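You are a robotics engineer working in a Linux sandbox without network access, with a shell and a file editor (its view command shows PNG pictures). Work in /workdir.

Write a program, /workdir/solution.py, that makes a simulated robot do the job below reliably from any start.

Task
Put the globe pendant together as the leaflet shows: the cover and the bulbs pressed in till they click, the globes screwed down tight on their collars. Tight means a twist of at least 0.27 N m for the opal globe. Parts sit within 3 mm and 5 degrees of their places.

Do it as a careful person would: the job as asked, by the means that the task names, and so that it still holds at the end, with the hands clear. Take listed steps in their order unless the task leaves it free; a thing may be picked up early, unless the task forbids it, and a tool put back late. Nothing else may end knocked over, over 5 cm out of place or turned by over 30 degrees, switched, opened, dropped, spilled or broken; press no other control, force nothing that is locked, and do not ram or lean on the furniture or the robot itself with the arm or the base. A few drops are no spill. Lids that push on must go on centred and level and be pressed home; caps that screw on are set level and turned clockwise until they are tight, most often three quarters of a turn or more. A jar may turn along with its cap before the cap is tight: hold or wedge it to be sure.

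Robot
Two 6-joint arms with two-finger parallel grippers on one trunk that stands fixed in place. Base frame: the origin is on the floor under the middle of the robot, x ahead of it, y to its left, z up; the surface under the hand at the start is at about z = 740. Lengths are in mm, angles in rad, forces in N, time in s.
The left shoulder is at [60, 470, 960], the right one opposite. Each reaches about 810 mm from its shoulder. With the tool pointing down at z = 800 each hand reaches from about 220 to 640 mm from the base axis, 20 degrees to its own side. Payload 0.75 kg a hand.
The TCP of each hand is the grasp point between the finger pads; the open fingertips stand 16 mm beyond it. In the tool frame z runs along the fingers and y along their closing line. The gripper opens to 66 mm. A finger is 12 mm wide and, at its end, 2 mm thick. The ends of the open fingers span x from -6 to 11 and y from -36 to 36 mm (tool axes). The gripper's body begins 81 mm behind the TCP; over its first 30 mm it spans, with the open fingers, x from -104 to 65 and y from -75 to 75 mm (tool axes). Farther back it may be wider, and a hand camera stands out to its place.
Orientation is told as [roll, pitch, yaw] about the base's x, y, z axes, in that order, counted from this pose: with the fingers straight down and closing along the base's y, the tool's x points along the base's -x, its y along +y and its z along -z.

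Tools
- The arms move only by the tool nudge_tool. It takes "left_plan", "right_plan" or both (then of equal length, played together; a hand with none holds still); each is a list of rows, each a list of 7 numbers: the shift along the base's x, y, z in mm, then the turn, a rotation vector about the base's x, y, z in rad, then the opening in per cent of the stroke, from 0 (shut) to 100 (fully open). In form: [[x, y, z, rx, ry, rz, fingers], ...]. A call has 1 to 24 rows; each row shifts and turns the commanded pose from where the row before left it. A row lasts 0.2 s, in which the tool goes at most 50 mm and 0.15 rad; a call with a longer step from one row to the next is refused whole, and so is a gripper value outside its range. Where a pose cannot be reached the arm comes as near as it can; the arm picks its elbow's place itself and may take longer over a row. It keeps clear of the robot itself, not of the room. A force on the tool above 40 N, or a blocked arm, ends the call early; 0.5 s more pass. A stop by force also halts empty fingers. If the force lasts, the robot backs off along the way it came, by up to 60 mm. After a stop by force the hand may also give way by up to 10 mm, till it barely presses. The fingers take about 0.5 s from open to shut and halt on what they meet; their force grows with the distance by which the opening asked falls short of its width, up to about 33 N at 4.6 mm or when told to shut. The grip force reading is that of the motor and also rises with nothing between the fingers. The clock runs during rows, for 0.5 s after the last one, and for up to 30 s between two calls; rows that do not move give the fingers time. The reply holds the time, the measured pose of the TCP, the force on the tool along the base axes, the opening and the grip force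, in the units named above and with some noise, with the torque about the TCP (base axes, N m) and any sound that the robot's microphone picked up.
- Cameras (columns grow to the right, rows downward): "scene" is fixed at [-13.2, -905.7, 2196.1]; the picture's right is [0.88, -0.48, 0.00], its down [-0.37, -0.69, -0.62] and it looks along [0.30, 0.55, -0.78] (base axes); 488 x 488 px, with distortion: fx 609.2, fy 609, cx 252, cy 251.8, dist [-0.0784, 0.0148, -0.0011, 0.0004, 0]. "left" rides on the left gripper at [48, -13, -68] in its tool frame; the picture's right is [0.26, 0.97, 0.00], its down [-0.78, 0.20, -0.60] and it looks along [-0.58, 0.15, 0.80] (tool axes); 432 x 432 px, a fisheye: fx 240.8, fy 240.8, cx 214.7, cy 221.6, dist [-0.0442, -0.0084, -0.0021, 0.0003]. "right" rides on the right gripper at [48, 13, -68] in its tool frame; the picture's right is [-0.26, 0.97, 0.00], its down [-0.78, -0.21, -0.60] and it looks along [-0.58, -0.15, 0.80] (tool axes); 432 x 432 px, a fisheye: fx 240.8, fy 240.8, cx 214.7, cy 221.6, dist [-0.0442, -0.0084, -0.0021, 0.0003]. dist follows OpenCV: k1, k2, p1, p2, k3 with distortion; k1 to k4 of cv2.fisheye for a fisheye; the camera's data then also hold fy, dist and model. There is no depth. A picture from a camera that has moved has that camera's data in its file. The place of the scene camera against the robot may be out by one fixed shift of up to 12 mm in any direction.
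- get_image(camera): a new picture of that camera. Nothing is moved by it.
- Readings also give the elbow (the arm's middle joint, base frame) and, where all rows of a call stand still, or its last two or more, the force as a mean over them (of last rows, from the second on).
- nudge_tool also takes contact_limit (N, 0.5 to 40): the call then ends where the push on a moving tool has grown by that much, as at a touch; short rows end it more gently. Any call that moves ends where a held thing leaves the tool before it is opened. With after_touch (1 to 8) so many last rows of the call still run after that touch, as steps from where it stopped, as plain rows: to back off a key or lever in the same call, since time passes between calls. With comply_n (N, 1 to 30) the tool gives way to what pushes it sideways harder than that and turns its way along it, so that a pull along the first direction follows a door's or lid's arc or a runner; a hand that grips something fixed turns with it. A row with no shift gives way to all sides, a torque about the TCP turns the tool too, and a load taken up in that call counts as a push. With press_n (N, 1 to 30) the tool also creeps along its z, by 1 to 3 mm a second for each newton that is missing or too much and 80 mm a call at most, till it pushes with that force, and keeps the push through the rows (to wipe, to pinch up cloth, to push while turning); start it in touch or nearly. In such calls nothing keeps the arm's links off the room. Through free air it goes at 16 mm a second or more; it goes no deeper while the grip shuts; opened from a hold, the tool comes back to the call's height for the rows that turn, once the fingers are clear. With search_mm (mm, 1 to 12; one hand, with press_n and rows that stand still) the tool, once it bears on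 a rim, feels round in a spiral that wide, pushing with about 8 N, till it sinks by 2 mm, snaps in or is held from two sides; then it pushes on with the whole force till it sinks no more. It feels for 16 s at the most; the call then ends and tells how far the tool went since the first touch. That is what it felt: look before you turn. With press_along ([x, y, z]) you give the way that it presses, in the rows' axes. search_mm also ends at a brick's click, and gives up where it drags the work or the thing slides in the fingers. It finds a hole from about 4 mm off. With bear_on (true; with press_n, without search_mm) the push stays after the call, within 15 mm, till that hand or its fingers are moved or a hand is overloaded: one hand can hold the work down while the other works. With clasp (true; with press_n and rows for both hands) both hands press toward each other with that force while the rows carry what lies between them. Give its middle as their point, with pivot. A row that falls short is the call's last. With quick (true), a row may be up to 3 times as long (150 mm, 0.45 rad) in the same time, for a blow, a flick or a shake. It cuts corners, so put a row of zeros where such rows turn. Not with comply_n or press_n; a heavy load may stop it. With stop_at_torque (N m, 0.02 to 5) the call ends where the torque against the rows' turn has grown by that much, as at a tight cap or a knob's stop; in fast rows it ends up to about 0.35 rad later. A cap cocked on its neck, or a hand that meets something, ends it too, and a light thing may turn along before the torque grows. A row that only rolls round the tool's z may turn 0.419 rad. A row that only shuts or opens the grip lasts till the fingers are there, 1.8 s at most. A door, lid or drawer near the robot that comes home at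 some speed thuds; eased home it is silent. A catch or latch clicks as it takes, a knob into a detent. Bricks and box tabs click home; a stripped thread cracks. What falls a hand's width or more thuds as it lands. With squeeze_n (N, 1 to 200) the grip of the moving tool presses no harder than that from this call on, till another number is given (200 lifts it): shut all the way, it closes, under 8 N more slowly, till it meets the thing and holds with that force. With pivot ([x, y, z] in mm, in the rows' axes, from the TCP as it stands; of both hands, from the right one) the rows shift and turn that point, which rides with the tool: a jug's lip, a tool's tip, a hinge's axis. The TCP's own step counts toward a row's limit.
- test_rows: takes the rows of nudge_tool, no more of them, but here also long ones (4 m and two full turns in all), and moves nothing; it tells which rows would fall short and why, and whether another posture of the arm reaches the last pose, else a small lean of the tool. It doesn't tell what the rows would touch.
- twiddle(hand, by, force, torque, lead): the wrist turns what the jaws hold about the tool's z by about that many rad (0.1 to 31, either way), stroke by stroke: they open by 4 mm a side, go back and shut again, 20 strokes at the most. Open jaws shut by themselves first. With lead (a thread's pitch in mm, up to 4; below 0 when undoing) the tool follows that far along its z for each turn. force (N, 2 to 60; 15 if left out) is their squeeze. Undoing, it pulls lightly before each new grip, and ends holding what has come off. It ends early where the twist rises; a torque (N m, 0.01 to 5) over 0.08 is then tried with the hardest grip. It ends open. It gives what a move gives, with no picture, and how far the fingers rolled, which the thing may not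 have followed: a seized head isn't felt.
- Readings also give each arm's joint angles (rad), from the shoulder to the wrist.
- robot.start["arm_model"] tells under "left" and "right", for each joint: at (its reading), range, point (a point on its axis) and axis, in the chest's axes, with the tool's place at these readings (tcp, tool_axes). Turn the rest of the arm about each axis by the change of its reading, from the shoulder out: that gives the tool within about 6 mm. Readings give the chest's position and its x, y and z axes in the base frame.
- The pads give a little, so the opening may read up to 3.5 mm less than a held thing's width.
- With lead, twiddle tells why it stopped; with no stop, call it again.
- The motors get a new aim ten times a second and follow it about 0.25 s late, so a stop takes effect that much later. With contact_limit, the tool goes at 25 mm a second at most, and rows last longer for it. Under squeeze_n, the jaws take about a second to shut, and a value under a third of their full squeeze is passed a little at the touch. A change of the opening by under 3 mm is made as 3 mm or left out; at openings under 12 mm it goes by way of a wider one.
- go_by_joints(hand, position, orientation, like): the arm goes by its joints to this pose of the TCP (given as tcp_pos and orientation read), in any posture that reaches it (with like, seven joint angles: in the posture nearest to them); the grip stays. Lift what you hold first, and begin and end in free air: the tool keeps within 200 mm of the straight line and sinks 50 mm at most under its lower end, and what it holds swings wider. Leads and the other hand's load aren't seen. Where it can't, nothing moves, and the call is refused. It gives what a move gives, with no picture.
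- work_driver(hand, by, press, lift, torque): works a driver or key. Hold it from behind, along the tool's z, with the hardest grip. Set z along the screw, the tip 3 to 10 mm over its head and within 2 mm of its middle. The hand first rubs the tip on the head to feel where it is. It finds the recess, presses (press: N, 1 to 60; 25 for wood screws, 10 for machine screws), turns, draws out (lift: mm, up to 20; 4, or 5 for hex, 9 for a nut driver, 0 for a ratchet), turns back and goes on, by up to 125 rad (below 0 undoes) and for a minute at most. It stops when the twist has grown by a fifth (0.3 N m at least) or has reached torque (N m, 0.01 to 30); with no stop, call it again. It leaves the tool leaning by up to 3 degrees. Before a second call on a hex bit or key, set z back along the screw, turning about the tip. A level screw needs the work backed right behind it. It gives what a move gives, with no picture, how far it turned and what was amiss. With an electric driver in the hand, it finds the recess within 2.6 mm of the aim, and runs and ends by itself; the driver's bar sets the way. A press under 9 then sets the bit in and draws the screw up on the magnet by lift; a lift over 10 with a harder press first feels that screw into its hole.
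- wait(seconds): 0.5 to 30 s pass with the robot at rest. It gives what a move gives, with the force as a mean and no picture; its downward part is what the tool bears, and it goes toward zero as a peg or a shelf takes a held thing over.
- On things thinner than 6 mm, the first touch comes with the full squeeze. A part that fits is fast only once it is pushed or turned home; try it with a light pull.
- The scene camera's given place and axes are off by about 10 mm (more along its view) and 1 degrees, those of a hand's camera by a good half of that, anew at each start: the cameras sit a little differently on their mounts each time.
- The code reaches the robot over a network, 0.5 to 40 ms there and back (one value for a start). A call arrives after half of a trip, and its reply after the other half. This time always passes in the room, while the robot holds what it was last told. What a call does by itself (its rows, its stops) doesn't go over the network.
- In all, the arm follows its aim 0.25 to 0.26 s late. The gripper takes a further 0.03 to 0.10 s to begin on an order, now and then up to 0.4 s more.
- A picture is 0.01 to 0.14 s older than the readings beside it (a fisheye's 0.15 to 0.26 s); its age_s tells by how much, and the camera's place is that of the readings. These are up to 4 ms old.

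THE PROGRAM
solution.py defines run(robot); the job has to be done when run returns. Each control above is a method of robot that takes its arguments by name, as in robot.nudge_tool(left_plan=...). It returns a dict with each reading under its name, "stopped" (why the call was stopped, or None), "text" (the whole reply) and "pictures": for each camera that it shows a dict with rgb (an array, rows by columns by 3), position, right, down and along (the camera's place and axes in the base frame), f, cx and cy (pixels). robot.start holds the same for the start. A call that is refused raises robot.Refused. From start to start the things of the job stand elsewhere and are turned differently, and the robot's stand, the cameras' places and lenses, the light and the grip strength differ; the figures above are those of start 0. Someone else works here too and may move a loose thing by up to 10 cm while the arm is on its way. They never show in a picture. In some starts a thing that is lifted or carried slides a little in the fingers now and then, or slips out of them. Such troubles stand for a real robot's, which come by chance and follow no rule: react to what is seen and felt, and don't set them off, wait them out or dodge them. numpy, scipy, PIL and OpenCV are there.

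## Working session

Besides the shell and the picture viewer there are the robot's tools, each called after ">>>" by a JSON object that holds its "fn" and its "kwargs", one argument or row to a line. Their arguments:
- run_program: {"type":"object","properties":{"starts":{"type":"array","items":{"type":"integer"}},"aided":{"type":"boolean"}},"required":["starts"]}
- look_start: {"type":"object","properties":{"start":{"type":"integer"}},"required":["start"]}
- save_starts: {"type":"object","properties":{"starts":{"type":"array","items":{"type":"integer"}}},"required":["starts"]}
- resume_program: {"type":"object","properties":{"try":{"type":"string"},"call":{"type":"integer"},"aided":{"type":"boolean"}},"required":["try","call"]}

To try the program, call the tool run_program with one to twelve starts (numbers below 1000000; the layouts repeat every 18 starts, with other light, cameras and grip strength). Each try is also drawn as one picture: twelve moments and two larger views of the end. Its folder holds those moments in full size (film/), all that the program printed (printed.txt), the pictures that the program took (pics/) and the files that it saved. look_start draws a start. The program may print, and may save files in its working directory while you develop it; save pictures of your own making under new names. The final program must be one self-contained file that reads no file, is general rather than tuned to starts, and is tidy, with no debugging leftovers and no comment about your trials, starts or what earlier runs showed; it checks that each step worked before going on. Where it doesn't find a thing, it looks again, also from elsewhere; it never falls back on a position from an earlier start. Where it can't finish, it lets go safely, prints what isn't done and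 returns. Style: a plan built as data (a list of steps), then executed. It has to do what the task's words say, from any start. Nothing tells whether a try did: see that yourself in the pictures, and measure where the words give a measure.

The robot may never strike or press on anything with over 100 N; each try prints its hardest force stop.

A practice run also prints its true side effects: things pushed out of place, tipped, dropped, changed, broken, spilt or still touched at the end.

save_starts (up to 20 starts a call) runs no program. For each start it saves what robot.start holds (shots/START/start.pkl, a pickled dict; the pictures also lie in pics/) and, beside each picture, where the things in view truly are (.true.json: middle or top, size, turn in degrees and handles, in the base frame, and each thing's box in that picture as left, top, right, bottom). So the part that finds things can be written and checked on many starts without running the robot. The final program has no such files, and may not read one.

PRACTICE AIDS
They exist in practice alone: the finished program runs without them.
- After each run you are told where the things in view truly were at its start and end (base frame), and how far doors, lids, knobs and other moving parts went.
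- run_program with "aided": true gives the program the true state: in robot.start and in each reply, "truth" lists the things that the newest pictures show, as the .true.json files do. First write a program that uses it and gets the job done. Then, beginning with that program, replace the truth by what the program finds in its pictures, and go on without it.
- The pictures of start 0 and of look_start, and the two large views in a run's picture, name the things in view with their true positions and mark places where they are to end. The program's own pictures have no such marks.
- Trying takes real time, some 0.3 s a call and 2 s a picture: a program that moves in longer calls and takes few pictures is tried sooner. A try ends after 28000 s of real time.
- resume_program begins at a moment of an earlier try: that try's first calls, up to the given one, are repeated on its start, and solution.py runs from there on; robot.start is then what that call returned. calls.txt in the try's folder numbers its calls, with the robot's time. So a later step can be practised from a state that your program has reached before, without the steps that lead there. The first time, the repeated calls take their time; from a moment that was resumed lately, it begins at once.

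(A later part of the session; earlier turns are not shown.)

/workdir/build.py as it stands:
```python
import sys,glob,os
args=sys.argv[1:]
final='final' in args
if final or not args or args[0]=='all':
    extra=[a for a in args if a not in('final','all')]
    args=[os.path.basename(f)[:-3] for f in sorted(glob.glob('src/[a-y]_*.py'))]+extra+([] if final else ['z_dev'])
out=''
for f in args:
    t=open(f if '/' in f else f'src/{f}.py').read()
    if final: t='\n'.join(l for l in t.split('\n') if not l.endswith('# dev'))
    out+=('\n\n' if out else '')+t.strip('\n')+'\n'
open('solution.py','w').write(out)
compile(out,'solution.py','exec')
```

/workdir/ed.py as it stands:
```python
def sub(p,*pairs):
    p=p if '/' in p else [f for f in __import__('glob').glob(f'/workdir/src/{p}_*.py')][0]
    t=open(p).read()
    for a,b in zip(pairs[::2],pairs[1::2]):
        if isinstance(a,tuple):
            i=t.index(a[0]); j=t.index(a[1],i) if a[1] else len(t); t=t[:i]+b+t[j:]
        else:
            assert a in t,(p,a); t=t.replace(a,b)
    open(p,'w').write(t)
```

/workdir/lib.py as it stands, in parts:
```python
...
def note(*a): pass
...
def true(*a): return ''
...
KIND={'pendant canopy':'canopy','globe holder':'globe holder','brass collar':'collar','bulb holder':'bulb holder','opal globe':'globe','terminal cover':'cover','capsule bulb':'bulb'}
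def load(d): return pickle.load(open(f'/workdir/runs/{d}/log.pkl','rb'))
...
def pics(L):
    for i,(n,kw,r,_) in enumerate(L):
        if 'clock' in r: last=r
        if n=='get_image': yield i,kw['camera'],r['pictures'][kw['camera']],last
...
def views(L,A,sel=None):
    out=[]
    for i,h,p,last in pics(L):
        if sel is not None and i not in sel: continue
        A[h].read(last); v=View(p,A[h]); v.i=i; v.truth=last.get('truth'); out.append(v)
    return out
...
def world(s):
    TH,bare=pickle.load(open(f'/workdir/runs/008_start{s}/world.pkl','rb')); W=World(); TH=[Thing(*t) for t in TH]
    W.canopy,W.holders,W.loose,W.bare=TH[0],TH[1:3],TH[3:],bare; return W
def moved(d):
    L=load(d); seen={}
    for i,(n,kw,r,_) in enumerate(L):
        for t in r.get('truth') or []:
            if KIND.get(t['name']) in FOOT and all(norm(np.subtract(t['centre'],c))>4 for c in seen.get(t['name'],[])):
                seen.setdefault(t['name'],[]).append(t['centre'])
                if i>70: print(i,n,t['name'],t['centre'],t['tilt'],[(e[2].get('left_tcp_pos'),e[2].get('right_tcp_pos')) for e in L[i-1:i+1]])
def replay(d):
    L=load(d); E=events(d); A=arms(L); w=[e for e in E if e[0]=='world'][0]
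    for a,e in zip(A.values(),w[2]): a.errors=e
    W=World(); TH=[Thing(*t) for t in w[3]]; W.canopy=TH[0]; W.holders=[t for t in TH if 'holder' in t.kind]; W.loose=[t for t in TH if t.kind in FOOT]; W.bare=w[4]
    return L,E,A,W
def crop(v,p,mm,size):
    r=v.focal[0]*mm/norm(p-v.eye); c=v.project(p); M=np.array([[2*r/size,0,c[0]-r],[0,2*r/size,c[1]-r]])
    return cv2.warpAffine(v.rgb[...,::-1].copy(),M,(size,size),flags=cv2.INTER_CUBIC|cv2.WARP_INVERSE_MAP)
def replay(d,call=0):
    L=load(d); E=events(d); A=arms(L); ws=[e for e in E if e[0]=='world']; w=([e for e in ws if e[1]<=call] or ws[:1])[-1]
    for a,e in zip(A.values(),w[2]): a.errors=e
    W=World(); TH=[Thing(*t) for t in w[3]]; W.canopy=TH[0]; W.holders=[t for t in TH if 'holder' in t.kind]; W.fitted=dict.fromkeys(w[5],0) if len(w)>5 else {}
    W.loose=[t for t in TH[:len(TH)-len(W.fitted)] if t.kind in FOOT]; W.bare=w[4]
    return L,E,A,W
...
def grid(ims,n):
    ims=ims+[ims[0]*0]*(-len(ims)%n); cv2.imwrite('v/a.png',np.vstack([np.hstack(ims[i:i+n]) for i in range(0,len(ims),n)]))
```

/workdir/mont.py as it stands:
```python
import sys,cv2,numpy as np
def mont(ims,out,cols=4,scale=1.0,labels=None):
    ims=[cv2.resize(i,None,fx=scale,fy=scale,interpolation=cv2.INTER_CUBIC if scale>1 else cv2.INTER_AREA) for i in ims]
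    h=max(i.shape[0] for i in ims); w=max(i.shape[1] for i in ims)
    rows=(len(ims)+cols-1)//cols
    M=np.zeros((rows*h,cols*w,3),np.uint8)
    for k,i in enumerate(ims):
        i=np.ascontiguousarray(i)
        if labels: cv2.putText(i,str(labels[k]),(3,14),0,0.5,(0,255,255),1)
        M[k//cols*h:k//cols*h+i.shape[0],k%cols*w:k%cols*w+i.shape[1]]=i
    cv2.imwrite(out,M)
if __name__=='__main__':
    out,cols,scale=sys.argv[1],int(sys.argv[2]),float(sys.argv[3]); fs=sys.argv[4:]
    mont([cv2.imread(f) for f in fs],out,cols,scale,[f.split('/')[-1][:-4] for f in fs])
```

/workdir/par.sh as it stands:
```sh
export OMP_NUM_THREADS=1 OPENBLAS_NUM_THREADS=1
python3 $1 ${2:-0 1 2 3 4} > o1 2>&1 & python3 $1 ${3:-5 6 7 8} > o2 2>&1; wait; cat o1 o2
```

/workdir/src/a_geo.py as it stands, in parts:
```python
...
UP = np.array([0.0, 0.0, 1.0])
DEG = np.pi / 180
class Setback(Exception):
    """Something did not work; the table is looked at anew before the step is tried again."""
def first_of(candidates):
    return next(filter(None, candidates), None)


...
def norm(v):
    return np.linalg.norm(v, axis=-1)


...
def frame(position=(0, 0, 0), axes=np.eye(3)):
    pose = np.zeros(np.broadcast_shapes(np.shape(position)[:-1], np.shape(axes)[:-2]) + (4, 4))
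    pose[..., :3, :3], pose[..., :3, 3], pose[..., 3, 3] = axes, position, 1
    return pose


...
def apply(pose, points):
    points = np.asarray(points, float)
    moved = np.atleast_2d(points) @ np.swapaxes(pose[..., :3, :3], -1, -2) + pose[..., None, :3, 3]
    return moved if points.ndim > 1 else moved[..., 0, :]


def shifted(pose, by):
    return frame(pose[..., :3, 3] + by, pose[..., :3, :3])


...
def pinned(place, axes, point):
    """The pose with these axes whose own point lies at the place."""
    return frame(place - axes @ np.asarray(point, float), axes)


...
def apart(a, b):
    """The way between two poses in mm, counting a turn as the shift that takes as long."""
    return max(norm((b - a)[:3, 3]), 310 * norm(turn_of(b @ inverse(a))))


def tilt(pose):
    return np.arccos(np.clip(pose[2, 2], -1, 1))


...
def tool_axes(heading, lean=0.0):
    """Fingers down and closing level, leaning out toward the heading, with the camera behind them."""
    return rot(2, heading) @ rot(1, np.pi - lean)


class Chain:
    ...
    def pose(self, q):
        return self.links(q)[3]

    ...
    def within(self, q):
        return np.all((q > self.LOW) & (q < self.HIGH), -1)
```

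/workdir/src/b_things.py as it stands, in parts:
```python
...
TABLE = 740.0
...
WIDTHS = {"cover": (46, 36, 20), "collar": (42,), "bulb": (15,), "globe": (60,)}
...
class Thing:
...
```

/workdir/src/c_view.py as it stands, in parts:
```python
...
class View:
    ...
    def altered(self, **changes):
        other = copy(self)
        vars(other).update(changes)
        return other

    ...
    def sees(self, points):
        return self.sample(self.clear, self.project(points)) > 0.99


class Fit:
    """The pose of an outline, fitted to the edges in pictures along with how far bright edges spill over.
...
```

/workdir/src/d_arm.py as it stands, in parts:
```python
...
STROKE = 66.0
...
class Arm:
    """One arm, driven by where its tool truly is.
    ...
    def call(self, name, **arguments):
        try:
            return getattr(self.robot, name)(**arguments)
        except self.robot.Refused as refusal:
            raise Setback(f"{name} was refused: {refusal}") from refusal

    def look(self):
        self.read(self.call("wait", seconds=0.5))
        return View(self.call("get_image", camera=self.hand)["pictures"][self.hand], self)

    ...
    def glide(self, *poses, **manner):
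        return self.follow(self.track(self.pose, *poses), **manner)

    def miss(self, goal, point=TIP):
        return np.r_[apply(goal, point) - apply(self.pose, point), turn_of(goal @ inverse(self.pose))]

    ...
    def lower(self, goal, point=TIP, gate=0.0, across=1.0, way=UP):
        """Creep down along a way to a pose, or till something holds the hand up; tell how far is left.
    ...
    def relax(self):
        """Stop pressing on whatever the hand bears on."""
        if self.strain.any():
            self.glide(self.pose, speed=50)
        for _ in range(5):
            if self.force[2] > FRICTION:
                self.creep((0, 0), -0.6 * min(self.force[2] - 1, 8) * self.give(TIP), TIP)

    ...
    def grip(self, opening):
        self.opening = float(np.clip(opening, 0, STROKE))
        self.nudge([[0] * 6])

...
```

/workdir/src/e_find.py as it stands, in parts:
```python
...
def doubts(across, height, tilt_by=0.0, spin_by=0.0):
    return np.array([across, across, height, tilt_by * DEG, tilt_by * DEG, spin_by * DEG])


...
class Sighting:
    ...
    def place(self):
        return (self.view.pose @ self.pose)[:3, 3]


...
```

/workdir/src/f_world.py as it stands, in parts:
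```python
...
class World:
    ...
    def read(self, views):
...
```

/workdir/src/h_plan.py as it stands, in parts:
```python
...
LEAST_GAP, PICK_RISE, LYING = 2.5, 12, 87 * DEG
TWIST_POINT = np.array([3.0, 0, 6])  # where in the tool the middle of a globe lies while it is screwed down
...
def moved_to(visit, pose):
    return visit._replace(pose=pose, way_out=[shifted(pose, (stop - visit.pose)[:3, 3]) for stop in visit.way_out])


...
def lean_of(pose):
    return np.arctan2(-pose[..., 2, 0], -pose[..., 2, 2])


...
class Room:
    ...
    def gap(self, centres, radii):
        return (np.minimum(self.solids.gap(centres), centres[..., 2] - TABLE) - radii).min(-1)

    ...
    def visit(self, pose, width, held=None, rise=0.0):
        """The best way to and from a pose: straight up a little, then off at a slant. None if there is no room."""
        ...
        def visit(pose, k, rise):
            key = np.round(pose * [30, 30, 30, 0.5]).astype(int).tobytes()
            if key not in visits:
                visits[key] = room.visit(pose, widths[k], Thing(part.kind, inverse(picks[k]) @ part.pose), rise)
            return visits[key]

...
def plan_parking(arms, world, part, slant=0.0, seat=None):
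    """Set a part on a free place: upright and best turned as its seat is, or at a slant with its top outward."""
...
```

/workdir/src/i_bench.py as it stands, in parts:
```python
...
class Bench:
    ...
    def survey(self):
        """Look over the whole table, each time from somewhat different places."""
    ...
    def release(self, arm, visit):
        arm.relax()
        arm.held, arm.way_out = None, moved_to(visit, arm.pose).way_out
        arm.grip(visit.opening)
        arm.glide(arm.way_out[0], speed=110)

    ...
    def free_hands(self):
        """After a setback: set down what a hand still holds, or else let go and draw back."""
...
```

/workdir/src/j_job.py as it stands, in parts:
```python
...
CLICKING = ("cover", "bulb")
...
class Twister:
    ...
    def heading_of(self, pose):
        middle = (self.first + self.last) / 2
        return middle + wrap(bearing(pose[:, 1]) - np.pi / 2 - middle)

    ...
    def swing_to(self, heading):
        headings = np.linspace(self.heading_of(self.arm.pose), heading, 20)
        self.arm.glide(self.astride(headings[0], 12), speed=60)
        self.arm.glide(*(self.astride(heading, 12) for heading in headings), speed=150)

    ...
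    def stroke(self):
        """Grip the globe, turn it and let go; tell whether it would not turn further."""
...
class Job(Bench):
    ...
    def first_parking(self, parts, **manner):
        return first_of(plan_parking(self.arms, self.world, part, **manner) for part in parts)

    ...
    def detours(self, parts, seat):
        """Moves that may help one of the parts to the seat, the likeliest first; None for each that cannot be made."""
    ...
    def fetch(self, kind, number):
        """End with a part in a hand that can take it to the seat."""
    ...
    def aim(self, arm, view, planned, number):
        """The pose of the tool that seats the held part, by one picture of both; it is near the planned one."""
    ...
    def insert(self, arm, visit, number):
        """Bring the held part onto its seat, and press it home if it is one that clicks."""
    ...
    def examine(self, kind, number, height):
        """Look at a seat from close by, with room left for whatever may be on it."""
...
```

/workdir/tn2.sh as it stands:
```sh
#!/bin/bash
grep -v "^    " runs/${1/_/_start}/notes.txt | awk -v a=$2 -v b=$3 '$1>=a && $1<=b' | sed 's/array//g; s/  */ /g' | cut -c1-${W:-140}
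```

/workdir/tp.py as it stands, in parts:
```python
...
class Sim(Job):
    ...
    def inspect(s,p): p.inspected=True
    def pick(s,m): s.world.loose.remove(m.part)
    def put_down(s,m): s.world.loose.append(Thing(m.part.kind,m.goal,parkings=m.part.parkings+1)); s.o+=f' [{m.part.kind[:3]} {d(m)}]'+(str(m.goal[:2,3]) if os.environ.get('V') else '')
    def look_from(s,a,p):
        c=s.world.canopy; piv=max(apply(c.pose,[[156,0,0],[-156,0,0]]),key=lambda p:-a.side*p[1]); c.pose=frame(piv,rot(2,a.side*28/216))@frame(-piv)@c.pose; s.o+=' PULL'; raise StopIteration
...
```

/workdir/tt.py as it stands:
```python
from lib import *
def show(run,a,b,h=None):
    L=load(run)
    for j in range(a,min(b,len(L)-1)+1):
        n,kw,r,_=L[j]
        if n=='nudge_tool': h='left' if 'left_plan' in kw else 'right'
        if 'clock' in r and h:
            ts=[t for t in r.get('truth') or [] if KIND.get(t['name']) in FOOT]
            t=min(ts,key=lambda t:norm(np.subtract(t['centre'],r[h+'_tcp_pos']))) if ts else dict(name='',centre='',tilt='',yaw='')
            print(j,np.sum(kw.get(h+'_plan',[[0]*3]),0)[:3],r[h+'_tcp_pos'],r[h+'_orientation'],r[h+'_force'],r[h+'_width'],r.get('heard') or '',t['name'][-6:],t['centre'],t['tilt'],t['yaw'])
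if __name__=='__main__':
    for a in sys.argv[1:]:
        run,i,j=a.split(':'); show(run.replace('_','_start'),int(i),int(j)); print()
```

```bash
cd /workdir && python3 tt.py 020_9:1283:1288 020_9:1298:1310 | cut -c1-150; python3 - <<'EOF'
from lib import *
for d in sorted(glob.glob('runs/020_*')):
    L=load(d[5:])
    for i,(n,kw,r,_) in enumerate(L):
        if n=='nudge_tool' and 'out of reach' in r['text']:
            h='left' if 'left_plan' in kw else 'right'
            print(d[9:],i,[l[55:] for l in r['text'].split('\n') if 'out of reach' in l],r[h+'_joint angles'])
EOF
```

```text
1283 [ 2.1  2.7 -6.8] [464.5, 42.2, 921.7] [-0.033, -0.175, 0.606] [-8.3, 11.0, -2.0] 66.0   globe [466.0, 47.0, 895.0] 0 110.0
1284 [ 2.2  2.5 -4. ] [463.7, 43.5, 908.9] [-0.017, -0.173, 0.601] [8.1, -9.8, 0.7] 66.0   globe [466.0, 47.0, 895.0] 0 110.0
1285 [ 0.9  0.2 -4. ] [464.0, 45.0, 898.1] [-0.007, -0.173, 0.601] [11.0, -13.7, 0.6] 66.0   globe [466.0, 47.0, 895.0] 0 110.0
1286 [0. 0. 0.] [465.3, 43.9, 904.7] [-0.019, -0.175, 0.606] [7.5, -10.5, 1.2] 57.0   globe [465.0, 47.0, 895.0] 1 110.0
1287 [-1.8 -0.7  4.7] [465.2, 43.9, 905.2] [-0.025, -0.164, 0.372] [12.5, -14.5, 0.9] 56.8   globe [465.0, 48.0, 896.0] 1 97.0
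1288 [-0.1 -0.2 -0.1] [465.5, 43.4, 904.7] [-0.028, -0.175, 0.118] [15.1, -16.8, 1.4] 56.8   globe [466.0, 47.0, 895.0] 0 83.0

1298 [-0.4  0.1 -0.3] [460.5, 41.6, 903.7] [0.002, -0.176, -2.315] [-8.0, 7.0, 0.7] 56.6   globe [462.0, 48.0, 895.0] 0 -56.0
1299 [-0.3  0.2  9.1] [459.3, 41.7, 903.6] [0.002, -0.181, -2.323] [-12.2, 10.0, -11.0] 56.6   globe [461.0, 48.0, 894.0] 0 -57.0
1300 [-2.9 -1.2  7.7] [458.0, 41.6, 905.6] [-0.018, -0.178, -2.333] [-9.8, 8.9, -15.8] 56.8   globe [459.0, 50.0, 894.0] 0 -57.0
1301 [0. 0. 0.] [461.7, 40.3, 924.8] [0.02, -0.18, -2.331] [-3.4, 3.0, 0.1] 66.0   globe [459.0, 50.0, 894.0] 0 -57.0
1302 [-0.6  2.9 -9.6] [459.3, 43.7, 902.4] [0.011, -0.185, -2.328] [12.4, -12.6, 0.5] 66.0   globe [459.0, 50.0, 894.0] 0 -57.0
1303 [ 4.1 -3.2 13.3] [465.0, 43.2, 913.0] [-0.005, -0.199, -0.846] [11.0, -10.2, 0.4] 66.0   globe [459.0, 50.0, 895.0] 0 -2.0
1304 [  0.5   2.  -10. ] [472.5, 49.3, 918.2] [-0.04, -0.171, 0.614] [-9.0, 12.1, -2.1] 66.0   globe [459.0, 50.0, 895.0] 0 1.0
1305 [-3. -3. -4.] [472.6, 49.3, 917.3] [-0.033, -0.173, 0.623] [-7.4, 12.4, 2.3] 66.0   globe [459.0, 50.0, 895.0] 0 1.0
1306 [-3. -3. -4.] [471.9, 49.6, 909.6] [-0.023, -0.178, 0.623] [10.0, -8.2, 3.1] 66.0   globe [459.0, 49.0, 895.0] 0 1.0
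1307 [-3. -3. -4.] [471.8, 49.4, 907.5] [-0.023, -0.18, 0.625] [-0.4, 5.9, 6.1] 66.0   globe [459.0, 49.0, 895.0] 0 1.0
1308 [0. 0. 0.] [471.4, 49.2, 907.3] [-0.023, -0.18, 0.635] [-11.1, 19.5, 1.8] 55.2   globe [461.0, 45.0, 895.0] 0 2.0
1309 [-7.9 -6.   4.6] [472.7, 46.6, 907.6] [-0.034, -0.18, 0.394] [11.2, -4.4, 2.8] 55.0   globe [461.0, 45.0, 895.0] 0 -12.0
1310 [-0.1 -0.2 -0.1] [470.6, 43.3, 908.8] [-0.039, -0.187, 0.152] [14.1, -7.4, 2.7] 55.0   globe [458.0, 45.0, 896.0] 1 -26.0

start4 1044 ['n: row 1 (row 1: joint 2 at its end (1 is at the shoulder); short by 4.0 mm and 0.0 rad)'] [0.853, 1.206, 0.0, 0.255, 0.035, 0.602, -0.422]
start4 1047 ['n: row 1 (row 1: joint 2 at its end (1 is at the shoulder); short by 5.0 mm and 0.0 rad)'] [0.846, 1.241, 0.0, 0.201, 0.044, 0.618, -0.431]
start6 129 ['an: row 2 (row 2: joint 2 at its end (1 is at the shoulder); short by 0.0 mm and 0.0 rad)'] [0.89, 1.211, 0.0, 0.836, -1.312, 0.845, 1.714]
start6 133 ['an: row 1 (row 1: joint 2 at its end (1 is at the shoulder); short by 4.0 mm and 0.0 rad)'] [0.888, 1.208, 0.0, 0.846, -1.318, 0.833, 1.717]
start6 135 ['an: row 3 (row 3: joint 2 at its end (1 is at the shoulder); short by 5.0 mm and 0.0 rad)'] [0.883, 1.189, 0.0, 0.883, -1.337, 0.805, 1.749]
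start6 137 ['an: row 2 (row 2: joint 2 at its end (1 is at the shoulder); short by 6.0 mm and 0.0 rad)'] [0.88, 1.18, 0.0, 0.904, -1.346, 0.785, 1.758]
start6 1304 ['n: row 6 (row 6: joint 2 at its end (1 is at the shoulder); short by 3.0 mm and 0.017 rad)'] [1.34, 1.223, 0.0, 0.567, -0.84, 1.822, 1.794]
start6 1314 ['n: row 1 (row 1: joint 2 at its end (1 is at the shoulder); short by 5.0 mm and 0.0 rad)'] [1.318, 1.234, 0.0, 0.654, -0.84, 1.742, 1.861]
start6 1316 ['n: row 1 (row 1: joint 2 at its end (1 is at the shoulder); short by 5.0 mm and 0.0 rad)'] [1.318, 1.234, 0.0, 0.681, -0.833, 1.719, 1.874]
start6 1318 ['n: row 1 (row 1: joint 2 at its end (1 is at the shoulder); short by 6.0 mm and 0.0 rad)'] [1.318, 1.234, 0.0, 0.688, -0.833, 1.714, 1.881]
start6 1320 ['n: row 1 (row 1: joint 2 at its end (1 is at the shoulder); short by 6.0 mm and 0.0 rad)'] [1.318, 1.236, 0.0, 0.7, -0.833, 1.698, 1.894]
start6 1322 ['n: row 1 (row 1: joint 2 at its end (1 is at the shoulder); short by 6.0 mm and 0.0 rad)'] [1.318, 1.236, 0.0, 0.702, -0.833, 1.696, 1.895]
start6 1324 ['n: row 1 (row 1: joint 2 at its end (1 is at the shoulder); short by 6.0 mm and 0.0 rad)'] [1.319, 1.236, 0.0, 0.716, -0.833, 1.684, 1.899]
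start9 965 ['an: row 1 (row 1: joint 2 at its end (1 is at the shoulder); short by 7.0 mm and 0.017 rad)'] [0.918, 1.182, 0.0, 0.265, -0.34, 1.674, 1.457]
```

```bash
cd /workdir && for r in 020_9 020_13 020_8; do grep -v "^    " runs/${r/_/_start}/notes.txt | grep -B3 SETBACK | grep -v lower | sed 's/array//g; s/  */ /g' | cut -c1-140; echo; done; grep -A8 "^1[56].. SURVEY" runs/020_start9/notes.txt | cut -c1-100
```

```text
419 PICK left collar [375. 81.7 744.5] cost 0.41 lean 10->10 open 58.00
423 spot collar [ 0. -0.5 -0.3] 0.75 1.00 1.00
427 spot collar [6. 2.2 0.2] 0.06 1.00 0.08
427 SETBACK things round a collar have moved
--
1340 SETBACK the fingers did not take the globe
--
1555 spot globe [-9.1 2.9 -0. ] 0.02 1.00 0.03
1555 SETBACK things round a globe have moved
1617 SURVEY 
1617 STEP set globe 4 on
1617 SETBACK no globe was found

139 PICK left collar [401.8 -62.6 744.5] cost 0.49 lean 15->15 open 58.00
143 spot collar [-0.3 -0.4 -0.4] 0.75 1.00 1.00
147 spot collar [-0.5 -0.3 -0. ] 0.00 1.00 0.00
147 SETBACK things round a collar have moved
--
427 spot globe [-0. 0.4 -0.3] 0.71 1.00 1.00
427 PARKED globe [331.3 -1.1 773.7] TRUE [-1.3 -1.9 0.3] y164 t0
427 SETBACK no collar was found
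--
656 spot bulb [-0.9 -2.7 0.1] 0.14 0.80 0.23
656 SETBACK things round a bulb have moved
--
965 PARKED bulb [274.8 -85.1 761.4] TRUE [-16.8 7.1 -13.4] y-129 t91
968 spot bulb [-0.2 2.6 0. ] 0.28 0.80 0.45
972 spot bulb [ 1.9 0.7 -0.1] 0.28 0.88 0.43
972 SETBACK things round a bulb have moved

165 gripped 40.90 [-2.6 1.4 -0.2] TRUE [-0.6 0.1 1.8] y-23 t1
166 SETBACK the left arm was stopped in row 4 (left hand): the held thing left the tool; the commanded pose is now the measured one
--
275 PICK right collar [ 623.2 -289.6 744.5] cost 1.12 lean 25->25 open 58.00
280 spot collar [-0.4 0.1 -0. ] 0.64 1.00 0.86
284 spot collar [ 0.1 0.4 -0.4] 0.62 1.00 0.83
284 SETBACK things round a collar have moved
--
942 held [-0.4 -0. -2.3] [ 3.3 -6.3 -3.3] 0.72 37 65 w 56.60 SLID
942 canopy [-0. 0.3 0.3] [ 0.4 -0.1 -0.3] 0.40 0.07
942 SETBACK the globe has shifted too far in the fingers

1617 SURVEY 
    canopy [415.1  99.5 740. ] t0 s0.61 
    globe holder [442.8 411.5 740. ] t0 s0.85 
    bulb holder [ 484.6 -220.6  740. ] t0 s0.77
1617 STEP set globe 4 on
1617 SETBACK no globe was found
1679 SURVEY 
    canopy [415.1  99.6 740. ] t0 s0.65 
    globe holder [443.4 411.3 740. ] t0 s0.86 
    bulb holder [ 484.9 -219.8  740. ] t0 s0.83 
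    globe [211.1  66.1 769.8] t0 s0.78
1679 STEP set globe 4 on
1683 spot globe [-1.2  0.9 -0.2] 0.58 1.00 0.82
1686 spot globe [0.1 0.  0.1] 0.59 1.00 0.83
1686 inspect globe [210.3  66.9 769.3] t153 y-90 17.76 TRUE [ 5.7 -1.9  4.7] y126 t153
```

```bash
cd /workdir && cat > tm.py <<'EOF'
from lib import *
def hist(d,name,a,b):
    L=load(d); seen=[]
    for i,(n,kw,r,_) in enumerate(L[:b]):
        for t in r.get('truth') or []:
            if KIND.get(t['name'])==name and all(norm(np.subtract(t['centre'],c))>6 for c in seen):
                seen.append(t['centre'])
                if i>=a and t['centre'][2]<800: print(i,t['centre'],t['tilt'],r['left_tcp_pos'],r['right_tcp_pos'])
for x in sys.argv[1:]:
    d,n,a,b=x.split(':'); hist(d.replace('_','_start'),n,int(a),int(b)); print()
EOF
python3 tm.py 020_9:globe:0:1700 020_13:bulb:0:1000 | cut -c1-100; ./tn2.sh 020_9 1540 1556;  ./tn2.sh 020_13 945 966; python3 tt.py 020_13:643:653 020_13:953:962 | cut -c1-150
```

```text
0 [408.0, 361.0, 786.0] 0 [333.0, 117.0, 1004.5] [367.5, -197.8, 1039.1]
0 [411.0, 178.0, 772.0] 0 [333.0, 117.0, 1004.5] [367.5, -197.8, 1039.1]
0 [632.0, 313.0, 772.0] 0 [333.0, 117.0, 1004.5] [367.5, -197.8, 1039.1]
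0 [511.0, 421.0, 786.0] 0 [333.0, 117.0, 1004.5] [367.5, -197.8, 1039.1]
89 [409.0, 181.0, 793.0] 0 [409.4, 175.9, 800.6] [306.4, -422.0, 966.5]
96 [312.0, -10.0, 779.0] 0 [310.9, -17.1, 785.2] [306.3, -422.1, 966.8]
97 [312.0, -9.0, 772.0] 0 [311.2, -15.7, 779.0] [306.3, -422.1, 966.8]
208 [318.0, -9.0, 795.0] 0 [312.1, -13.7, 801.0] [305.7, -422.3, 967.9]
215 [394.0, -87.0, 779.0] 0 [392.0, -90.4, 787.0] [305.7, -422.3, 967.9]
216 [394.0, -87.0, 772.0] 1 [392.2, -90.2, 780.7] [305.7, -422.3, 967.9]
892 [396.0, -90.0, 790.0] 1 [390.4, -93.4, 798.7] [304.0, -421.6, 971.1]
1246 [633.0, 314.0, 791.0] 2 [629.9, 310.5, 799.1] [303.1, -420.5, 968.6]
1547 [266.0, 32.0, 781.0] 58 [264.0, 25.6, 789.6] [307.4, -420.3, 962.6]
1548 [265.0, 33.0, 775.0] 57 [263.3, 26.8, 783.9] [307.4, -420.3, 962.6]
1550 [215.0, 62.0, 772.0] 148 [262.6, 23.0, 781.1] [307.4, -420.3, 962.6]

0 [620.0, -131.0, 761.0] 0 [324.3, 140.0, 1023.8] [267.7, -107.6, 1062.3]
0 [544.0, -276.0, 761.0] 0 [324.3, 140.0, 1023.8] [267.7, -107.6, 1062.3]
0 [380.0, -332.0, 761.0] 0 [324.3, 140.0, 1023.8] [267.7, -107.6, 1062.3]
1540 gripped 58.20 [-3.3 1. -0. ] TRUE [ 5.8 -2.7 1.9] y76 t3
1544 held [1. 0.1 0.2] [-0. -0. 0.] 0.93 56 56 w 58.20 
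1547 held [ 0. -0. -0.1] [-0. -0. 0.] 0.80 48 50 w 58.20 
1549 lower [ 0.9 -3. -3.5] [-2.1 5.2 1.6] 4.0
1550 lower [ 1.9 -1. 0.5] [-1.2 6.2 2. ] 2.8
1555 spot globe [-9.1 2.9 -0. ] 0.02 1.00 0.03
1555 SETBACK things round a globe have moved
947 held [0.7 0.1 0.3] [-0.4 -0.2 1.6] 0.71 67 74 w 13.00 
951 held [ 0.9 0. -0.7] [0.9 0.6 0.1] 0.82 63 78 w 13.00 SLID
953 lower [ 0.6 -0.2 -6.1] [-5.7 -4.8 4.4] 4.0
954 lower [ 0.8 0.1 -1.7] [-5.6 -4. 4.5] 4.0
955 lower [-0.8 -1.3 -1.9] [-7.3 -5.6 8.2] 1.9
965 spot bulb [-4.7 4.5 0.4] 0.30 0.84 0.48
965 PARKED bulb [274.8 -85.1 761.4] TRUE [-16.8 7.1 -13.4] y-129 t91
643 [-165.9   21.7  -94.1] [265.8, -24.9, 871.6] [0.009, -0.45, -2.426] [-6.5, -12.9, -0.4] 13.0  e bulb [261.0, -20.0, 851.0] 2 83.0
644 [0 0 0] [265.8, -24.8, 871.6] [0.007, -0.45, -2.426] [-5.9, -11.2, -0.1] 13.0  e bulb [261.0, -20.0, 851.0] 2 83.0
646 [-22.2 -24.  -88.1] [245.0, -48.1, 786.3] [0.037, -0.478, -2.442] [-0.8, -1.8, 1.7] 13.0  e bulb [240.0, -44.0, 766.0] 1 82.0
647 [-1.2  0.5 -4. ] [243.3, -47.3, 783.0] [0.037, -0.479, -2.438] [-0.1, -0.3, 2.2] 13.0  e bulb [239.0, -44.0, 762.0] 1 83.0
648 [-0.2  0.1 -3.2] [243.2, -47.4, 781.5] [0.038, -0.48, -2.438] [0.1, -0.5, 7.7] 13.0  e bulb [238.0, -44.0, 761.0] 1 83.0
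649 [0.  0.  6.6] [243.1, -47.4, 781.5] [0.037, -0.48, -2.438] [1.5, 3.8, 2.6] 13.0  e bulb [238.0, -44.0, 761.0] 1 83.0
650 [0.  0.  3.6] [242.5, -48.6, 782.1] [0.04, -0.485, -2.44] [0.2, 0.8, -0.6] 13.0  e bulb [238.0, -45.0, 761.0] 1 83.0
651 [0. 0. 0.] [242.0, -49.5, 783.0] [0.042, -0.492, -2.44] [-1.5, -3.7, 0.0] 31.0  e bulb [245.0, -46.0, 760.0] 21 82.0
652 [ 3.7  7.1 36.5] [242.8, -45.7, 808.9] [0.037, -0.469, -2.444] [0.7, -0.5, -3.9] 31.0  e bulb [255.0, -46.0, 748.0] 91 87.0
653 [23.9 11.8 44.8] [267.3, -28.0, 866.2] [0.037, -0.477, -2.443] [-6.9, -13.0, 0.1] 31.0   globe [330.0, -3.0, 772.0] 0 164.0

953 [ 0.3 -0.1 -4. ] [288.0, -102.0, 782.1] [-0.068, -1.176, 2.798] [-5.6, -4.0, 4.5] 13.0  e bulb [276.0, -93.0, 761.0] 1 -129.0
954 [ 0.5  0.1 -1.9] [289.5, -100.7, 782.3] [-0.078, -1.173, 2.806] [-7.3, -5.6, 8.2] 13.0  e bulb [278.0, -92.0, 761.0] 0 -129.0
955 [0.  0.  8.6] [289.5, -100.7, 782.3] [-0.075, -1.173, 2.803] [3.1, 3.3, -2.1] 13.0  e bulb [278.0, -92.0, 761.0] 0 -129.0
956 [0.  0.  1.5] [289.5, -100.7, 782.4] [-0.067, -1.174, 2.795] [3.3, 4.0, -3.8] 13.0  e bulb [278.0, -92.0, 761.0] 1 -129.0
957 [0.  0.  1.5] [289.2, -101.0, 782.4] [-0.06, -1.175, 2.787] [6.3, 4.5, -5.4] 13.0  e bulb [277.0, -92.0, 761.0] 1 -129.0
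958 [0.  0.  1.5] [288.5, -101.7, 782.1] [-0.054, -1.176, 2.782] [6.9, 5.3, -5.1] 13.0  e bulb [277.0, -93.0, 761.0] 1 -129.0
959 [0.  0.  1.5] [288.3, -101.5, 784.0] [-0.054, -1.176, 2.782] [6.7, 4.9, -4.9] 13.0  e bulb [277.0, -93.0, 763.0] 1 -129.0
960 [0. 0. 0.] [288.2, -101.8, 784.3] [-0.051, -1.176, 2.78] [5.9, 5.3, -5.6] 22.0  e bulb [255.0, -76.0, 750.0] 79 -129.0
961 [-4.2 -3.1 22.4] [285.2, -104.6, 805.9] [-0.015, -1.185, 2.751] [6.1, 4.8, -6.6] 22.0  e bulb [258.0, -78.0, 748.0] 91 -129.0
962 [ 32.9 -10.9  60.5] [316.2, -115.6, 863.6] [-0.035, -1.173, 2.766] [-0.5, 0.2, -4.4] 22.0  e bulb [258.0, -78.0, 748.0] 91 -129.0
Traceback (most recent call last):
  File "/workdir/tm.py", line 10, in <module>
    d,n,a,b=x.split(':'); hist(d.replace('_','_start'),n,int(a),int(b)); print()
                          ~~~~^^^^^^^^^^^^^^^^^^^^^^^^^^^^^^^^^^^^^^^^^
  File "/workdir/tm.py", line 8, in hist
    if i>=a and t['centre'][2]<800: print(i,t['centre'],t['tilt'],r['left_tcp_pos'],r['right_tcp_pos'])
                                                                  ~^^^^^^^^^^^^^^^^
KeyError: 'left_tcp_pos'
```

```bash
cd /workdir && grep -h "inspect globe" runs/019_*/notes.txt runs/020_*/notes.txt | sed 's/  */ /g; s/\[ /[/g; s/ \]/]/g' | awk '{print $7,$9,$NF}' | sort -k2 -n | awk '{printf "%s/%s/%s  ",$1,$2,$3}'; echo; ./tn2.sh 020_9 1510 1530; grep -h "PARKED bulb" runs/020_*/notes.txt; cat > ti.py <<'EOF'
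from lib import *
run,c=sys.argv[1].split(':'); run=run.replace('_','_start'); c=int(c); p=np.array(eval(sys.argv[2]),float)
L,E,A,W=replay(run,c); idx=[i for i,*_ in pics(L) if i<=c]
w=[e[1] for e in E if e[0]=='world' and e[1]<=c][-1]
far=[v for v in views(L,A,[i for i in idx if i<=w][-20:]) if v.sees(p)]; far=sorted(far,key=lambda v:norm(v.eye-p))[:4]
V=views(L,A,idx[-4:])
grid([crop(v,p,60,300) for v in V+far],4)
EOF
```

```text
t64/0.02/t78  t49/0.35/t0  t46/0.46/t0  t57/1.41/t0  t83/1.58/t82  t49/2.27/t0  t46/3.41/t0  t1/3.74/t0  t69/4.45/t78  t63/6.85/t61  t1/8.38/t0  t1/8.46/t0  t2/8.93/t0  t1/9.11/t0  t57/9.12/t82  t5/9.82/t0  t0/9.92/t0  t0/9.99/t0  t1/10.11/t0  t2/10.75/t0  t1/11.74/t0  t1/12.07/t0  t98/12.11/t98  t82/12.60/t82  t3/12.62/t0  t1/13.06/t0  t1/13.12/t0  t1/13.68/t0  t2/13.90/t0  t1/14.06/t0  t1/15.05/t0  t1/16.75/t0  t1/16.85/t0  t0/17.46/t0  t153/17.76/t153  t2/18.11/t0  t1/18.56/t0  t0/18.72/t0  t1/19.28/t0  t1/19.79/t0  t62/20.18/t61  t1/20.54/t0  t1/21.36/t0  t1/21.43/t0  t1/21.79/t0  t4/22.46/t0  t1/22.64/t0  t1/22.98/t0  t1/23.31/t0  t3/24.92/t0  t1/27.85/t0  t153/29.61/t153  
1510 spot globe [-0.2 -0.5 -0.2] 0.71 1.00 1.00
1513 spot globe [ 0.5 0.2 -0.3] 0.71 1.00 1.00
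1513 inspect globe [402.4 360. 787.2] t49 y85 0.35 TRUE [5.6 1. 0.8] y78 t0
1519 spot globe [-0.1 0.3 0.3] 0.71 1.00 1.00
1522 spot globe [ 0.4 -0.1 0.1] 0.62 1.00 0.88
1522 inspect globe [402.6 360.1 787.4] t57 y91 1.41 TRUE [5.4 0.9 0.6] y78 t0
1522 PICK left globe [402.6 360.1 787.4] cost 3.69 lean -45->12 open 66.00
1527 spot globe [ 0. 0.5 -0.4] 0.71 1.00 1.00
782 PARKED bulb [277.   84.6 760.8] TRUE [ 0.  -3.6  0.2] y84 t0
965 PARKED bulb [274.8 -85.1 761.4] TRUE [-16.8   7.1 -13.4] y-129 t91
1104 PARKED bulb [240.6  39.5 747.9] TRUE [-1.6 -1.5  0.1] y110 t91
423 PARKED bulb [327.2  -3.6 761. ] TRUE [-3.2 -0.4  0. ] y83 t0
532 PARKED bulb [247.5  35.2 760.9] TRUE [-2.5 -1.2  0.1] y-95 t0
798 PARKED bulb [327.1  -3.  747.9] TRUE [-5.1 -1.   0.1] y-53 t91
664 PARKED bulb [319.5  -4.2 760.9] TRUE [ 4.5 -0.8  0.1] y-84 t0
```

```bash
cd /workdir && grep "inspect globe" runs/019_*/notes.txt runs/020_*/notes.txt | grep " t[4-6][0-9] y" | cut -c6-130; python3 ti.py 020_9:1522 402.6,360.1,787.4
```

```text
019_start0/notes.txt:1028 inspect globe [562.9 625.6 764. ] t64 y89 0.02 TRUE [5.1 1.4 3. ] y-7 t78
019_start0/notes.txt:1037 inspect globe [562.8 626.5 763.9] t69 y91 4.45 TRUE [5.2 0.5 3.1] y-7 t78
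019_start0/notes.txt:1527 inspect globe [270.3 396.3 767.6] t63 y-179 6.85 TRUE [ 1.7 -0.3  2.4] y23 t61
019_start1/notes.txt:459 inspect globe [340.3  89.6 767.1] t62 y88 20.18 TRUE [ 3.7 -3.6  2.9] y30 t61
020_start6/notes.txt:1279 inspect globe [328.2   0.7 768.9] t57 y89 9.12 TRUE [-7.2 -0.7  2.1] y120 t82
020_start9/notes.txt:1200 inspect globe [402.5 359.9 787.6] t49 y85 2.27 TRUE [5.5 1.1 0.4] y78 t0
020_start9/notes.txt:1209 inspect globe [402.4 360.1 787.5] t46 y85 0.46 TRUE [5.6 0.9 0.5] y78 t0
020_start9/notes.txt:1218 inspect globe [402.7 360.  787.7] t46 y85 3.41 TRUE [5.3 1.  0.3] y78 t0
020_start9/notes.txt:1513 inspect globe [402.4 360.  787.2] t49 y85 0.35 TRUE [5.6 1.  0.8] y78 t0
020_start9/notes.txt:1522 inspect globe [402.6 360.1 787.4] t57 y91 1.41 TRUE [5.4 0.9 0.6] y78 t0
```

View /workdir/v/a.png

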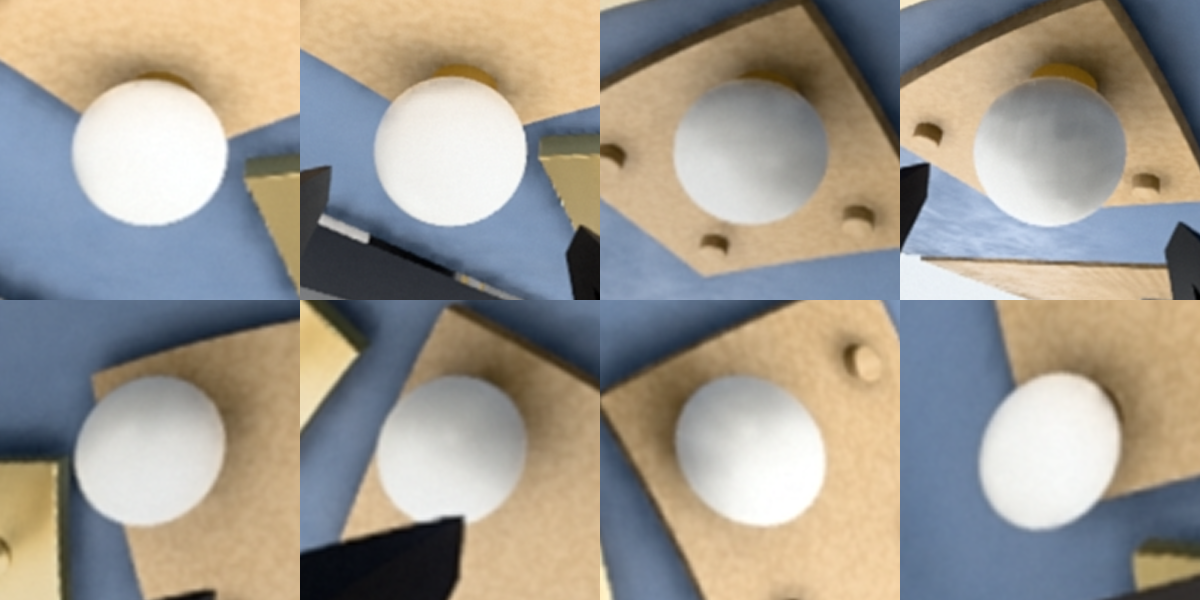

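```bash
cd /workdir && cat > /tmp/e.py <<'EOF'
import sys; sys.path.insert(0,'/workdir')
from ed import sub
sub('g','''    score[0] += 5 + np.clip(15 * (air_under_it - 3.3), -60, 60)
''','''    on_a_peg = solids.gap(np.r_[centre[:2], TABLE + 22]) < 0
    score[0] += 200 if on_a_peg else 5 + np.clip(15 * (air_under_it - 3.3), -60, 60)
''')
sub('d','''            elif left > 0.5:
''','''            elif left > 0.5 and (left > gate or norm(aside) < across + 4.5):
''')
sub('i','''            if stop[2, 3] > arm.pose[2, 3] + 3:
                passed''','''            if stop[2, 3] > arm.pose[2, 3] + 4:
                passed''',
'''        for stop in arm.way_out:
''','''        for stop in np.repeat(arm.way_out, 2, 0):
''',
'''        distance, least = {"bulb": (45, 2), "globe": (75, 1)}[part.kind]
''','''        distance = {"bulb": 45, "globe": 75}[part.kind]
''',
'''            if clearness > 1 and len(views) >= least + (clearness < 6 and part.kind == "globe"):
''','''            plain = part.kind == "globe" and clearness > 6 and tilt(pose) < 10 * DEG
            if plain or len(views) > 1 and clearness > (3 if part.kind == "globe" else 1):
''',
'''        if not any(-6 < arm.width - width < 2 for width in WIDTHS[held.kind]):
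''','''        if not arm.spans(held.kind):
''',
'''        if not any(-6 < arm.width - width < 2 for width in WIDTHS[part.kind]):
''','''        if not arm.spans(part.kind):
''')
sub('d','''    def feel_about''','''    def spans(self, kind):
        return any(-6 < self.width - width < 2 for width in WIDTHS[kind])

    def feel_about''')
sub('h',
'''def plan_fitting(arms, world, part, seat):''','''def plan_fitting(arms, world, part, seat):''',
'''    for arm, lean in product(arms, np.arange(0, 66, 5) * DEG):
''','''    for (stretch, worth), arm, lean in product(((0, 1), (1, 0.45)), arms, np.arange(0, 66, 5) * DEG):
''',
('        q = arm.joints(pinned(centre, tool_axes(headings, lean), TWIST_POINT))','        if fine.any()'),
'''        q, raised = (arm.joints(pinned(centre + rise * UP, tool_axes(headings, lean), TWIST_POINT))
                     for rise in (0, SWING_RISE))
        fine = arm.chain.within(q) & arm.chain.within(raised) & (q[:, 4] > 0.3)
        fine &= (q[:, 2] > 0.72 - 0.2 * stretch) & (q[:, 1] < 1.17 + 0.04 * stretch)
''',
'if first - last > best[0]:','if first - last > max(best[0] / worth, 15 * DEG):',
'best = (first - last, (arm','best = (worth * (first - last), (arm',
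'return best[1] if best[0] > 15 * DEG else None','return best[1]',
'LEAST_GAP, PICK_RISE, LYING = 2.5, 12, 87 * DEG','LEAST_GAP, PICK_RISE, SWING_RISE, LYING = 2.5, 12, 26, 87 * DEG')
sub('j',
'''        self.turned, self.twists, self.asides = 0.0, [0.15], {first: 0.0}''','''        self.turned, self.twists = 0.0, [0.15]''',
('    def astride','    def excess'),'''    def swing_to(self, heading):
        poses = [self.pose(on_the_way, SWING_RISE) for on_the_way in np.linspace(self.heading_of(self.arm.pose), heading)]
        self.arm.glide(shifted(self.arm.pose, self.arm.miss(poses[0])[2] * UP), speed=80)
        self.arm.glide(*poses, speed=170)

    def find_globe(self):
        """Look where the globe is now, since the canopy may slide under a stroke."""
        views = [self.arm.look().altered(leniency=0.3)]
        fit = max((Fit(views, globe_outline, frame(self.centre), doubts(8, 1), reaches)
                   for reaches in ((8, 4, 2), (20, 10, 4, 2), (40, 20, 10, 4, 2))), key=lambda fit: fit.sure)
        note("   globe at", fit.place - self.centre, fit.support, fit.seen, true("globe", fit.place))  # dev
        if fit.support < 0.4:
            raise Setback("the globe is not under the fingers")
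        self.centre[:2] = fit.place[:2]

''',
('        arm, heading, stuck = self.arm','            step = min'),'''        arm, heading, stuck, earlier = self.arm, self.first, False, len(self.twists)
        self.swing_to(heading)
        self.find_globe()
        if arm.lower(self.pose(heading), TWIST_POINT, gate=16, across=1.5) > 4:
            raise Setback("the fingers did not get round the globe")
        arm.grip(0)
        if arm.width < 52:
            raise Setback("the fingers did not take the globe")
        rise = -arm.miss(self.pose(heading), TWIST_POINT)[2]
        while not stuck and heading > self.last and arm.width > 53.5:
''',
'(len(self.asides) >= 4 and','(len(self.twists) >= earlier + 4 and',
'''self.to_pull, self.in_doubt = 2 * self.arms, None''','''self.to_pull = 2 * self.arms
        self.in_doubt = {}  # seats that have to be looked at, and whether a part that is found there counts as fitted''',
('        if moves := list(filter(None, (plan_fitting','    def detours'),'''        moves = filter(None, (plan_fitting(self.arms, world, part, seat) for part in parts))
        if not (move := min(moves, key=lambda move: max(move.cost, 5) - 2 * move.part.inspected, default=None)):
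            return first_of(self.detours(sorted(parts, key=lambda part: not part.inspected), seat)), False
        if move.put.cost > 3.5 or move.cost > 10:
            if handover := self.first_parking([part for part in parts if not part.parkings], seat=seat):
                return handover, False
        return move, True

''',
'''        goal = self.aim(arm, self.look_from(arm, visit.way_out[1]), visit.pose, number)
        for search''','''        visit = visit._replace(way_out=shifted(np.array(visit.way_out), (visit.pose - visit.way_out[0])[:3, 3] * LEVEL))
        goal = self.aim(arm, self.look_from(arm, visit.way_out[1]), visit.pose, number)
        for search''',
'''                world.fitted[kind, number] = np.clip(off[2], 0, height)
                self.in_doubt = None
                return True
''','''                if self.in_doubt[kind, number]:
                    world.fitted[kind, number] = np.clip(off[2], 0, height)
                    del self.in_doubt[kind, number]
                else:
                    world.loose.append(Thing(kind, seat, inspected=True))
                return True
''',
('        if self.in_doubt == (kind, number):','        self.release(arm, move.put)'),'''        if (kind, number) in self.in_doubt:
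            self.examine(kind, number, height)
        if (kind, number) in self.world.fitted:
            return
        move = self.fetch(kind, number)
        arm, arm.heard = move.arm, ""
        self.in_doubt.pop((kind, number), None)
        try:
            self.insert(arm, move.put, number)
        except Setback:
            if not arm.spans(kind) and apart(arm.pose, move.put.pose) < 90:
                self.in_doubt[kind, number] = kind not in CLICKING
            if not arm.heard.endswith("snap"):
                raise
        finally:
            if kind == "globe" and "pop" in arm.heard:
                self.in_doubt["bulb", number] = False
        self.world.fitted[kind, number], self.in_doubt[kind, number] = height, True
''',
'''            if "snap" in arm.heard if kind in CLICKING else entered:
''','''            if kind == "globe" and "pop" in arm.heard:
                raise Setback("the globe has pushed the bulb out")
            if arm.heard.endswith("snap") if kind in CLICKING else entered:
''',
'''if "snap" in arm.heard or force''','''if arm.heard.endswith("snap") or force''',
'''        self.in_doubt = ("globe", number)
''','''        self.in_doubt["globe", number] = True
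''',
'arm.heard.endswith("snap")','arm.has_clicked')
sub('d','''    def joints(self, pose):
        return self.chain''','''    @property
    def has_clicked(self):
        return self.heard.rfind("snap") > self.heard.rfind("pop")

    def joints(self, pose):
        return self.chain''')
sub('a','''UP = np.array([0.0, 0.0, 1.0])''','''UP, LEVEL = np.array([0.0, 0.0, 1.0]), np.array([1.0, 1.0, 0.0])''')
sub('b','eye * [1, 1, 0]','eye * LEVEL'); sub('f','place * [1, 1, 0]','place * LEVEL')
EOF
python3 /tmp/e.py; sh par.sh tp.py "0 1 2 3 4 5 6 7 8" "9 10 11 12 14 15 16 17"; cat exp/g1.py
```

```text
0: | [cov r45/4,1] l50/4,3 PULL PULL |.... |. [bul l50/1,1]... |.(280).(280) [glo l-20/1,1].(136) [glo l-35/0,1].(144) t18
1: | [cov l10/0,0] [bul l25/0,0] [glo l-10/1,1] [bul l20/0,0] PULL [cov l5/0,0]. PULL [glo l55/6,1] |.... |.... |.(280).(280).(128).(128) t11
2: | [cov r-0/0,1]. |.... |... [bul r-0/0,0]. |.(144).(144).(88).(128) t7
3: | [cov r5/0,0]. |.... |.. [bul r30/0,1].. |.(280).(112).(168).(88) t8
4: | [cov r-0/0,0]. |... [glo l15/0,0]. |.... |.(136).(128) [glo l15/0,0].(120).(64) t18
5: |. [col l-0/0,0] [bul l15/0,0] PULL PULL |... [glo l10/0,0]. |.... |.(280).(280).(280) [glo r-25/1,1].(128) t24
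6: | [cov r-0/0,0]. |.... |.... |.(144).(96) [glo l20/0,0].(104) [glo l-25/0,1] [glo l-30/0,1].(56) t25
7: | [cov r30/0,1] [bul l25/0,1] [glo l10/0,0]. [col l40/3,1] |.... |.... |.(280).(168).(152).(112) t9
8: |. |.. [bul r15/0,0]. [bul r5/0,0]. |... [bul r-0/0,0]. |.(160).(280).(104).(152) t43
9: | [glo l10/0,0] PULL [col l-0/0,0] PULL [cov l35/1,1]. |.... |. [bul r5/0,0]... |.(144).(280).(144).(280) t19
10: | [cov r30/2,1]. [col r5/0,0] [glo l-40/2,1] [glo l10/0,0] PULL PULL |.... |.... |.(280).(280).(280).(128) t13
11: | [cov l-0/0,0]. |.... |... [bul r-0/0,0]. |.(88).(280).(96).(160) t10
12: | [cov r-5/0,0]. |... [glo l-0/0,0]. |.... |.(192).(104).(112).(88) t14
14: | [cov r-5/0,0]. |.... |.... |.(144).(72) [glo l15/0,0].(120).(64) t12
15: | [cov r-0/0,0]. |.... |.... |.(144).(72) [glo l40/1,1].(128) [glo l15/0,1].(68) t14
16: | [glo l35/0,1] [col l15/0,0] PULL PULL [cov r45/2,1]. |.... |.... |.(280).(280).(160).(176) t20
17: |. |.... |.... | [glo l15/0,0].(280).(160).(160).(112) t12
PLAN[2:-1] = [s for n in (0, 3) for s in (Step(f"collar {n}", Job.fit, ("collar", n)), Step(f"bulb {n}", Job.fit, ("bulb", n)), Step(f"globe {n}", Job.fit, ("globe", n)), Step(f"screw {n}", Job.screw, (n,)))]
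```

```bash
cd /workdir && cat > exp/b1.py <<'EOF'
_rng = np.random.default_rng()
VAR = [0]
def _release(self, arm, visit):
    v = VAR[0]
    arm.relax()
    ang = np.arcsin(abs(arm.held.pose[1, 1])) / DEG
    place = apply(arm.pose, arm.held.place)
    arm.held, arm.way_out = None, moved_to(visit, arm.pose).way_out
    p0 = arm.pose
    if v >= 2:
        arm.read(arm.call("nudge_tool", **{arm.hand + "_plan": [[0] * 7] * 2}, squeeze_n=3))
    t0 = true("bulb", place)
    arm.grip(17.5)
    t1, w, m = true("bulb", place), arm.width, arm.miss(p0)[:3]
    arm.grip(visit.opening)
    t2 = true("bulb", place)
    if v >= 2:
        arm.read(arm.call("nudge_tool", **{arm.hand + "_plan": [[0] * 6 + [100 * arm.opening / STROKE]]}, squeeze_n=200))
    arm.glide(arm.way_out[0], speed=110)
    note("REL v%d weak%.0f lean%.0f w%.1f" % (v, ang, lean_of(visit.pose) / DEG, w), m, t0.split()[-1], t1.split()[-1], t2.split()[-1], true("bulb", place))
Job.release = _release
_lo = Arm.lift_off
Arm.lift_off = lambda a: _lo(a) if VAR[0] % 2 else None
_g = grips_on
def grips_on(part):
    return [(p, w, c + 3 * _rng.random()) for p, w, c in _g(part)]
def run(robot):
    job = Job(robot)
    job.survey()
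    n = 0
    for part in [p for p in job.world.loose if p.kind == "bulb" and tilt(p.pose) < 0.1]:
        try:
            job.inspect(part)
            while n < 12:
                VAR[0] = n % 4
                m = plan_parking(job.arms, job.world, part)
                if not m: break
                job.pick(m); n += 1
                job.put_down(m)
                part = job.world.loose[-1]
        except Setback as e:
            note("FELL?", e)
            job.free_hands()
    print("\n".join(n for n in _NOTES if "REL" in n or "FELL" in n))
EOF
python3 build.py all exp/b1.py
```

```text
(no output)
```

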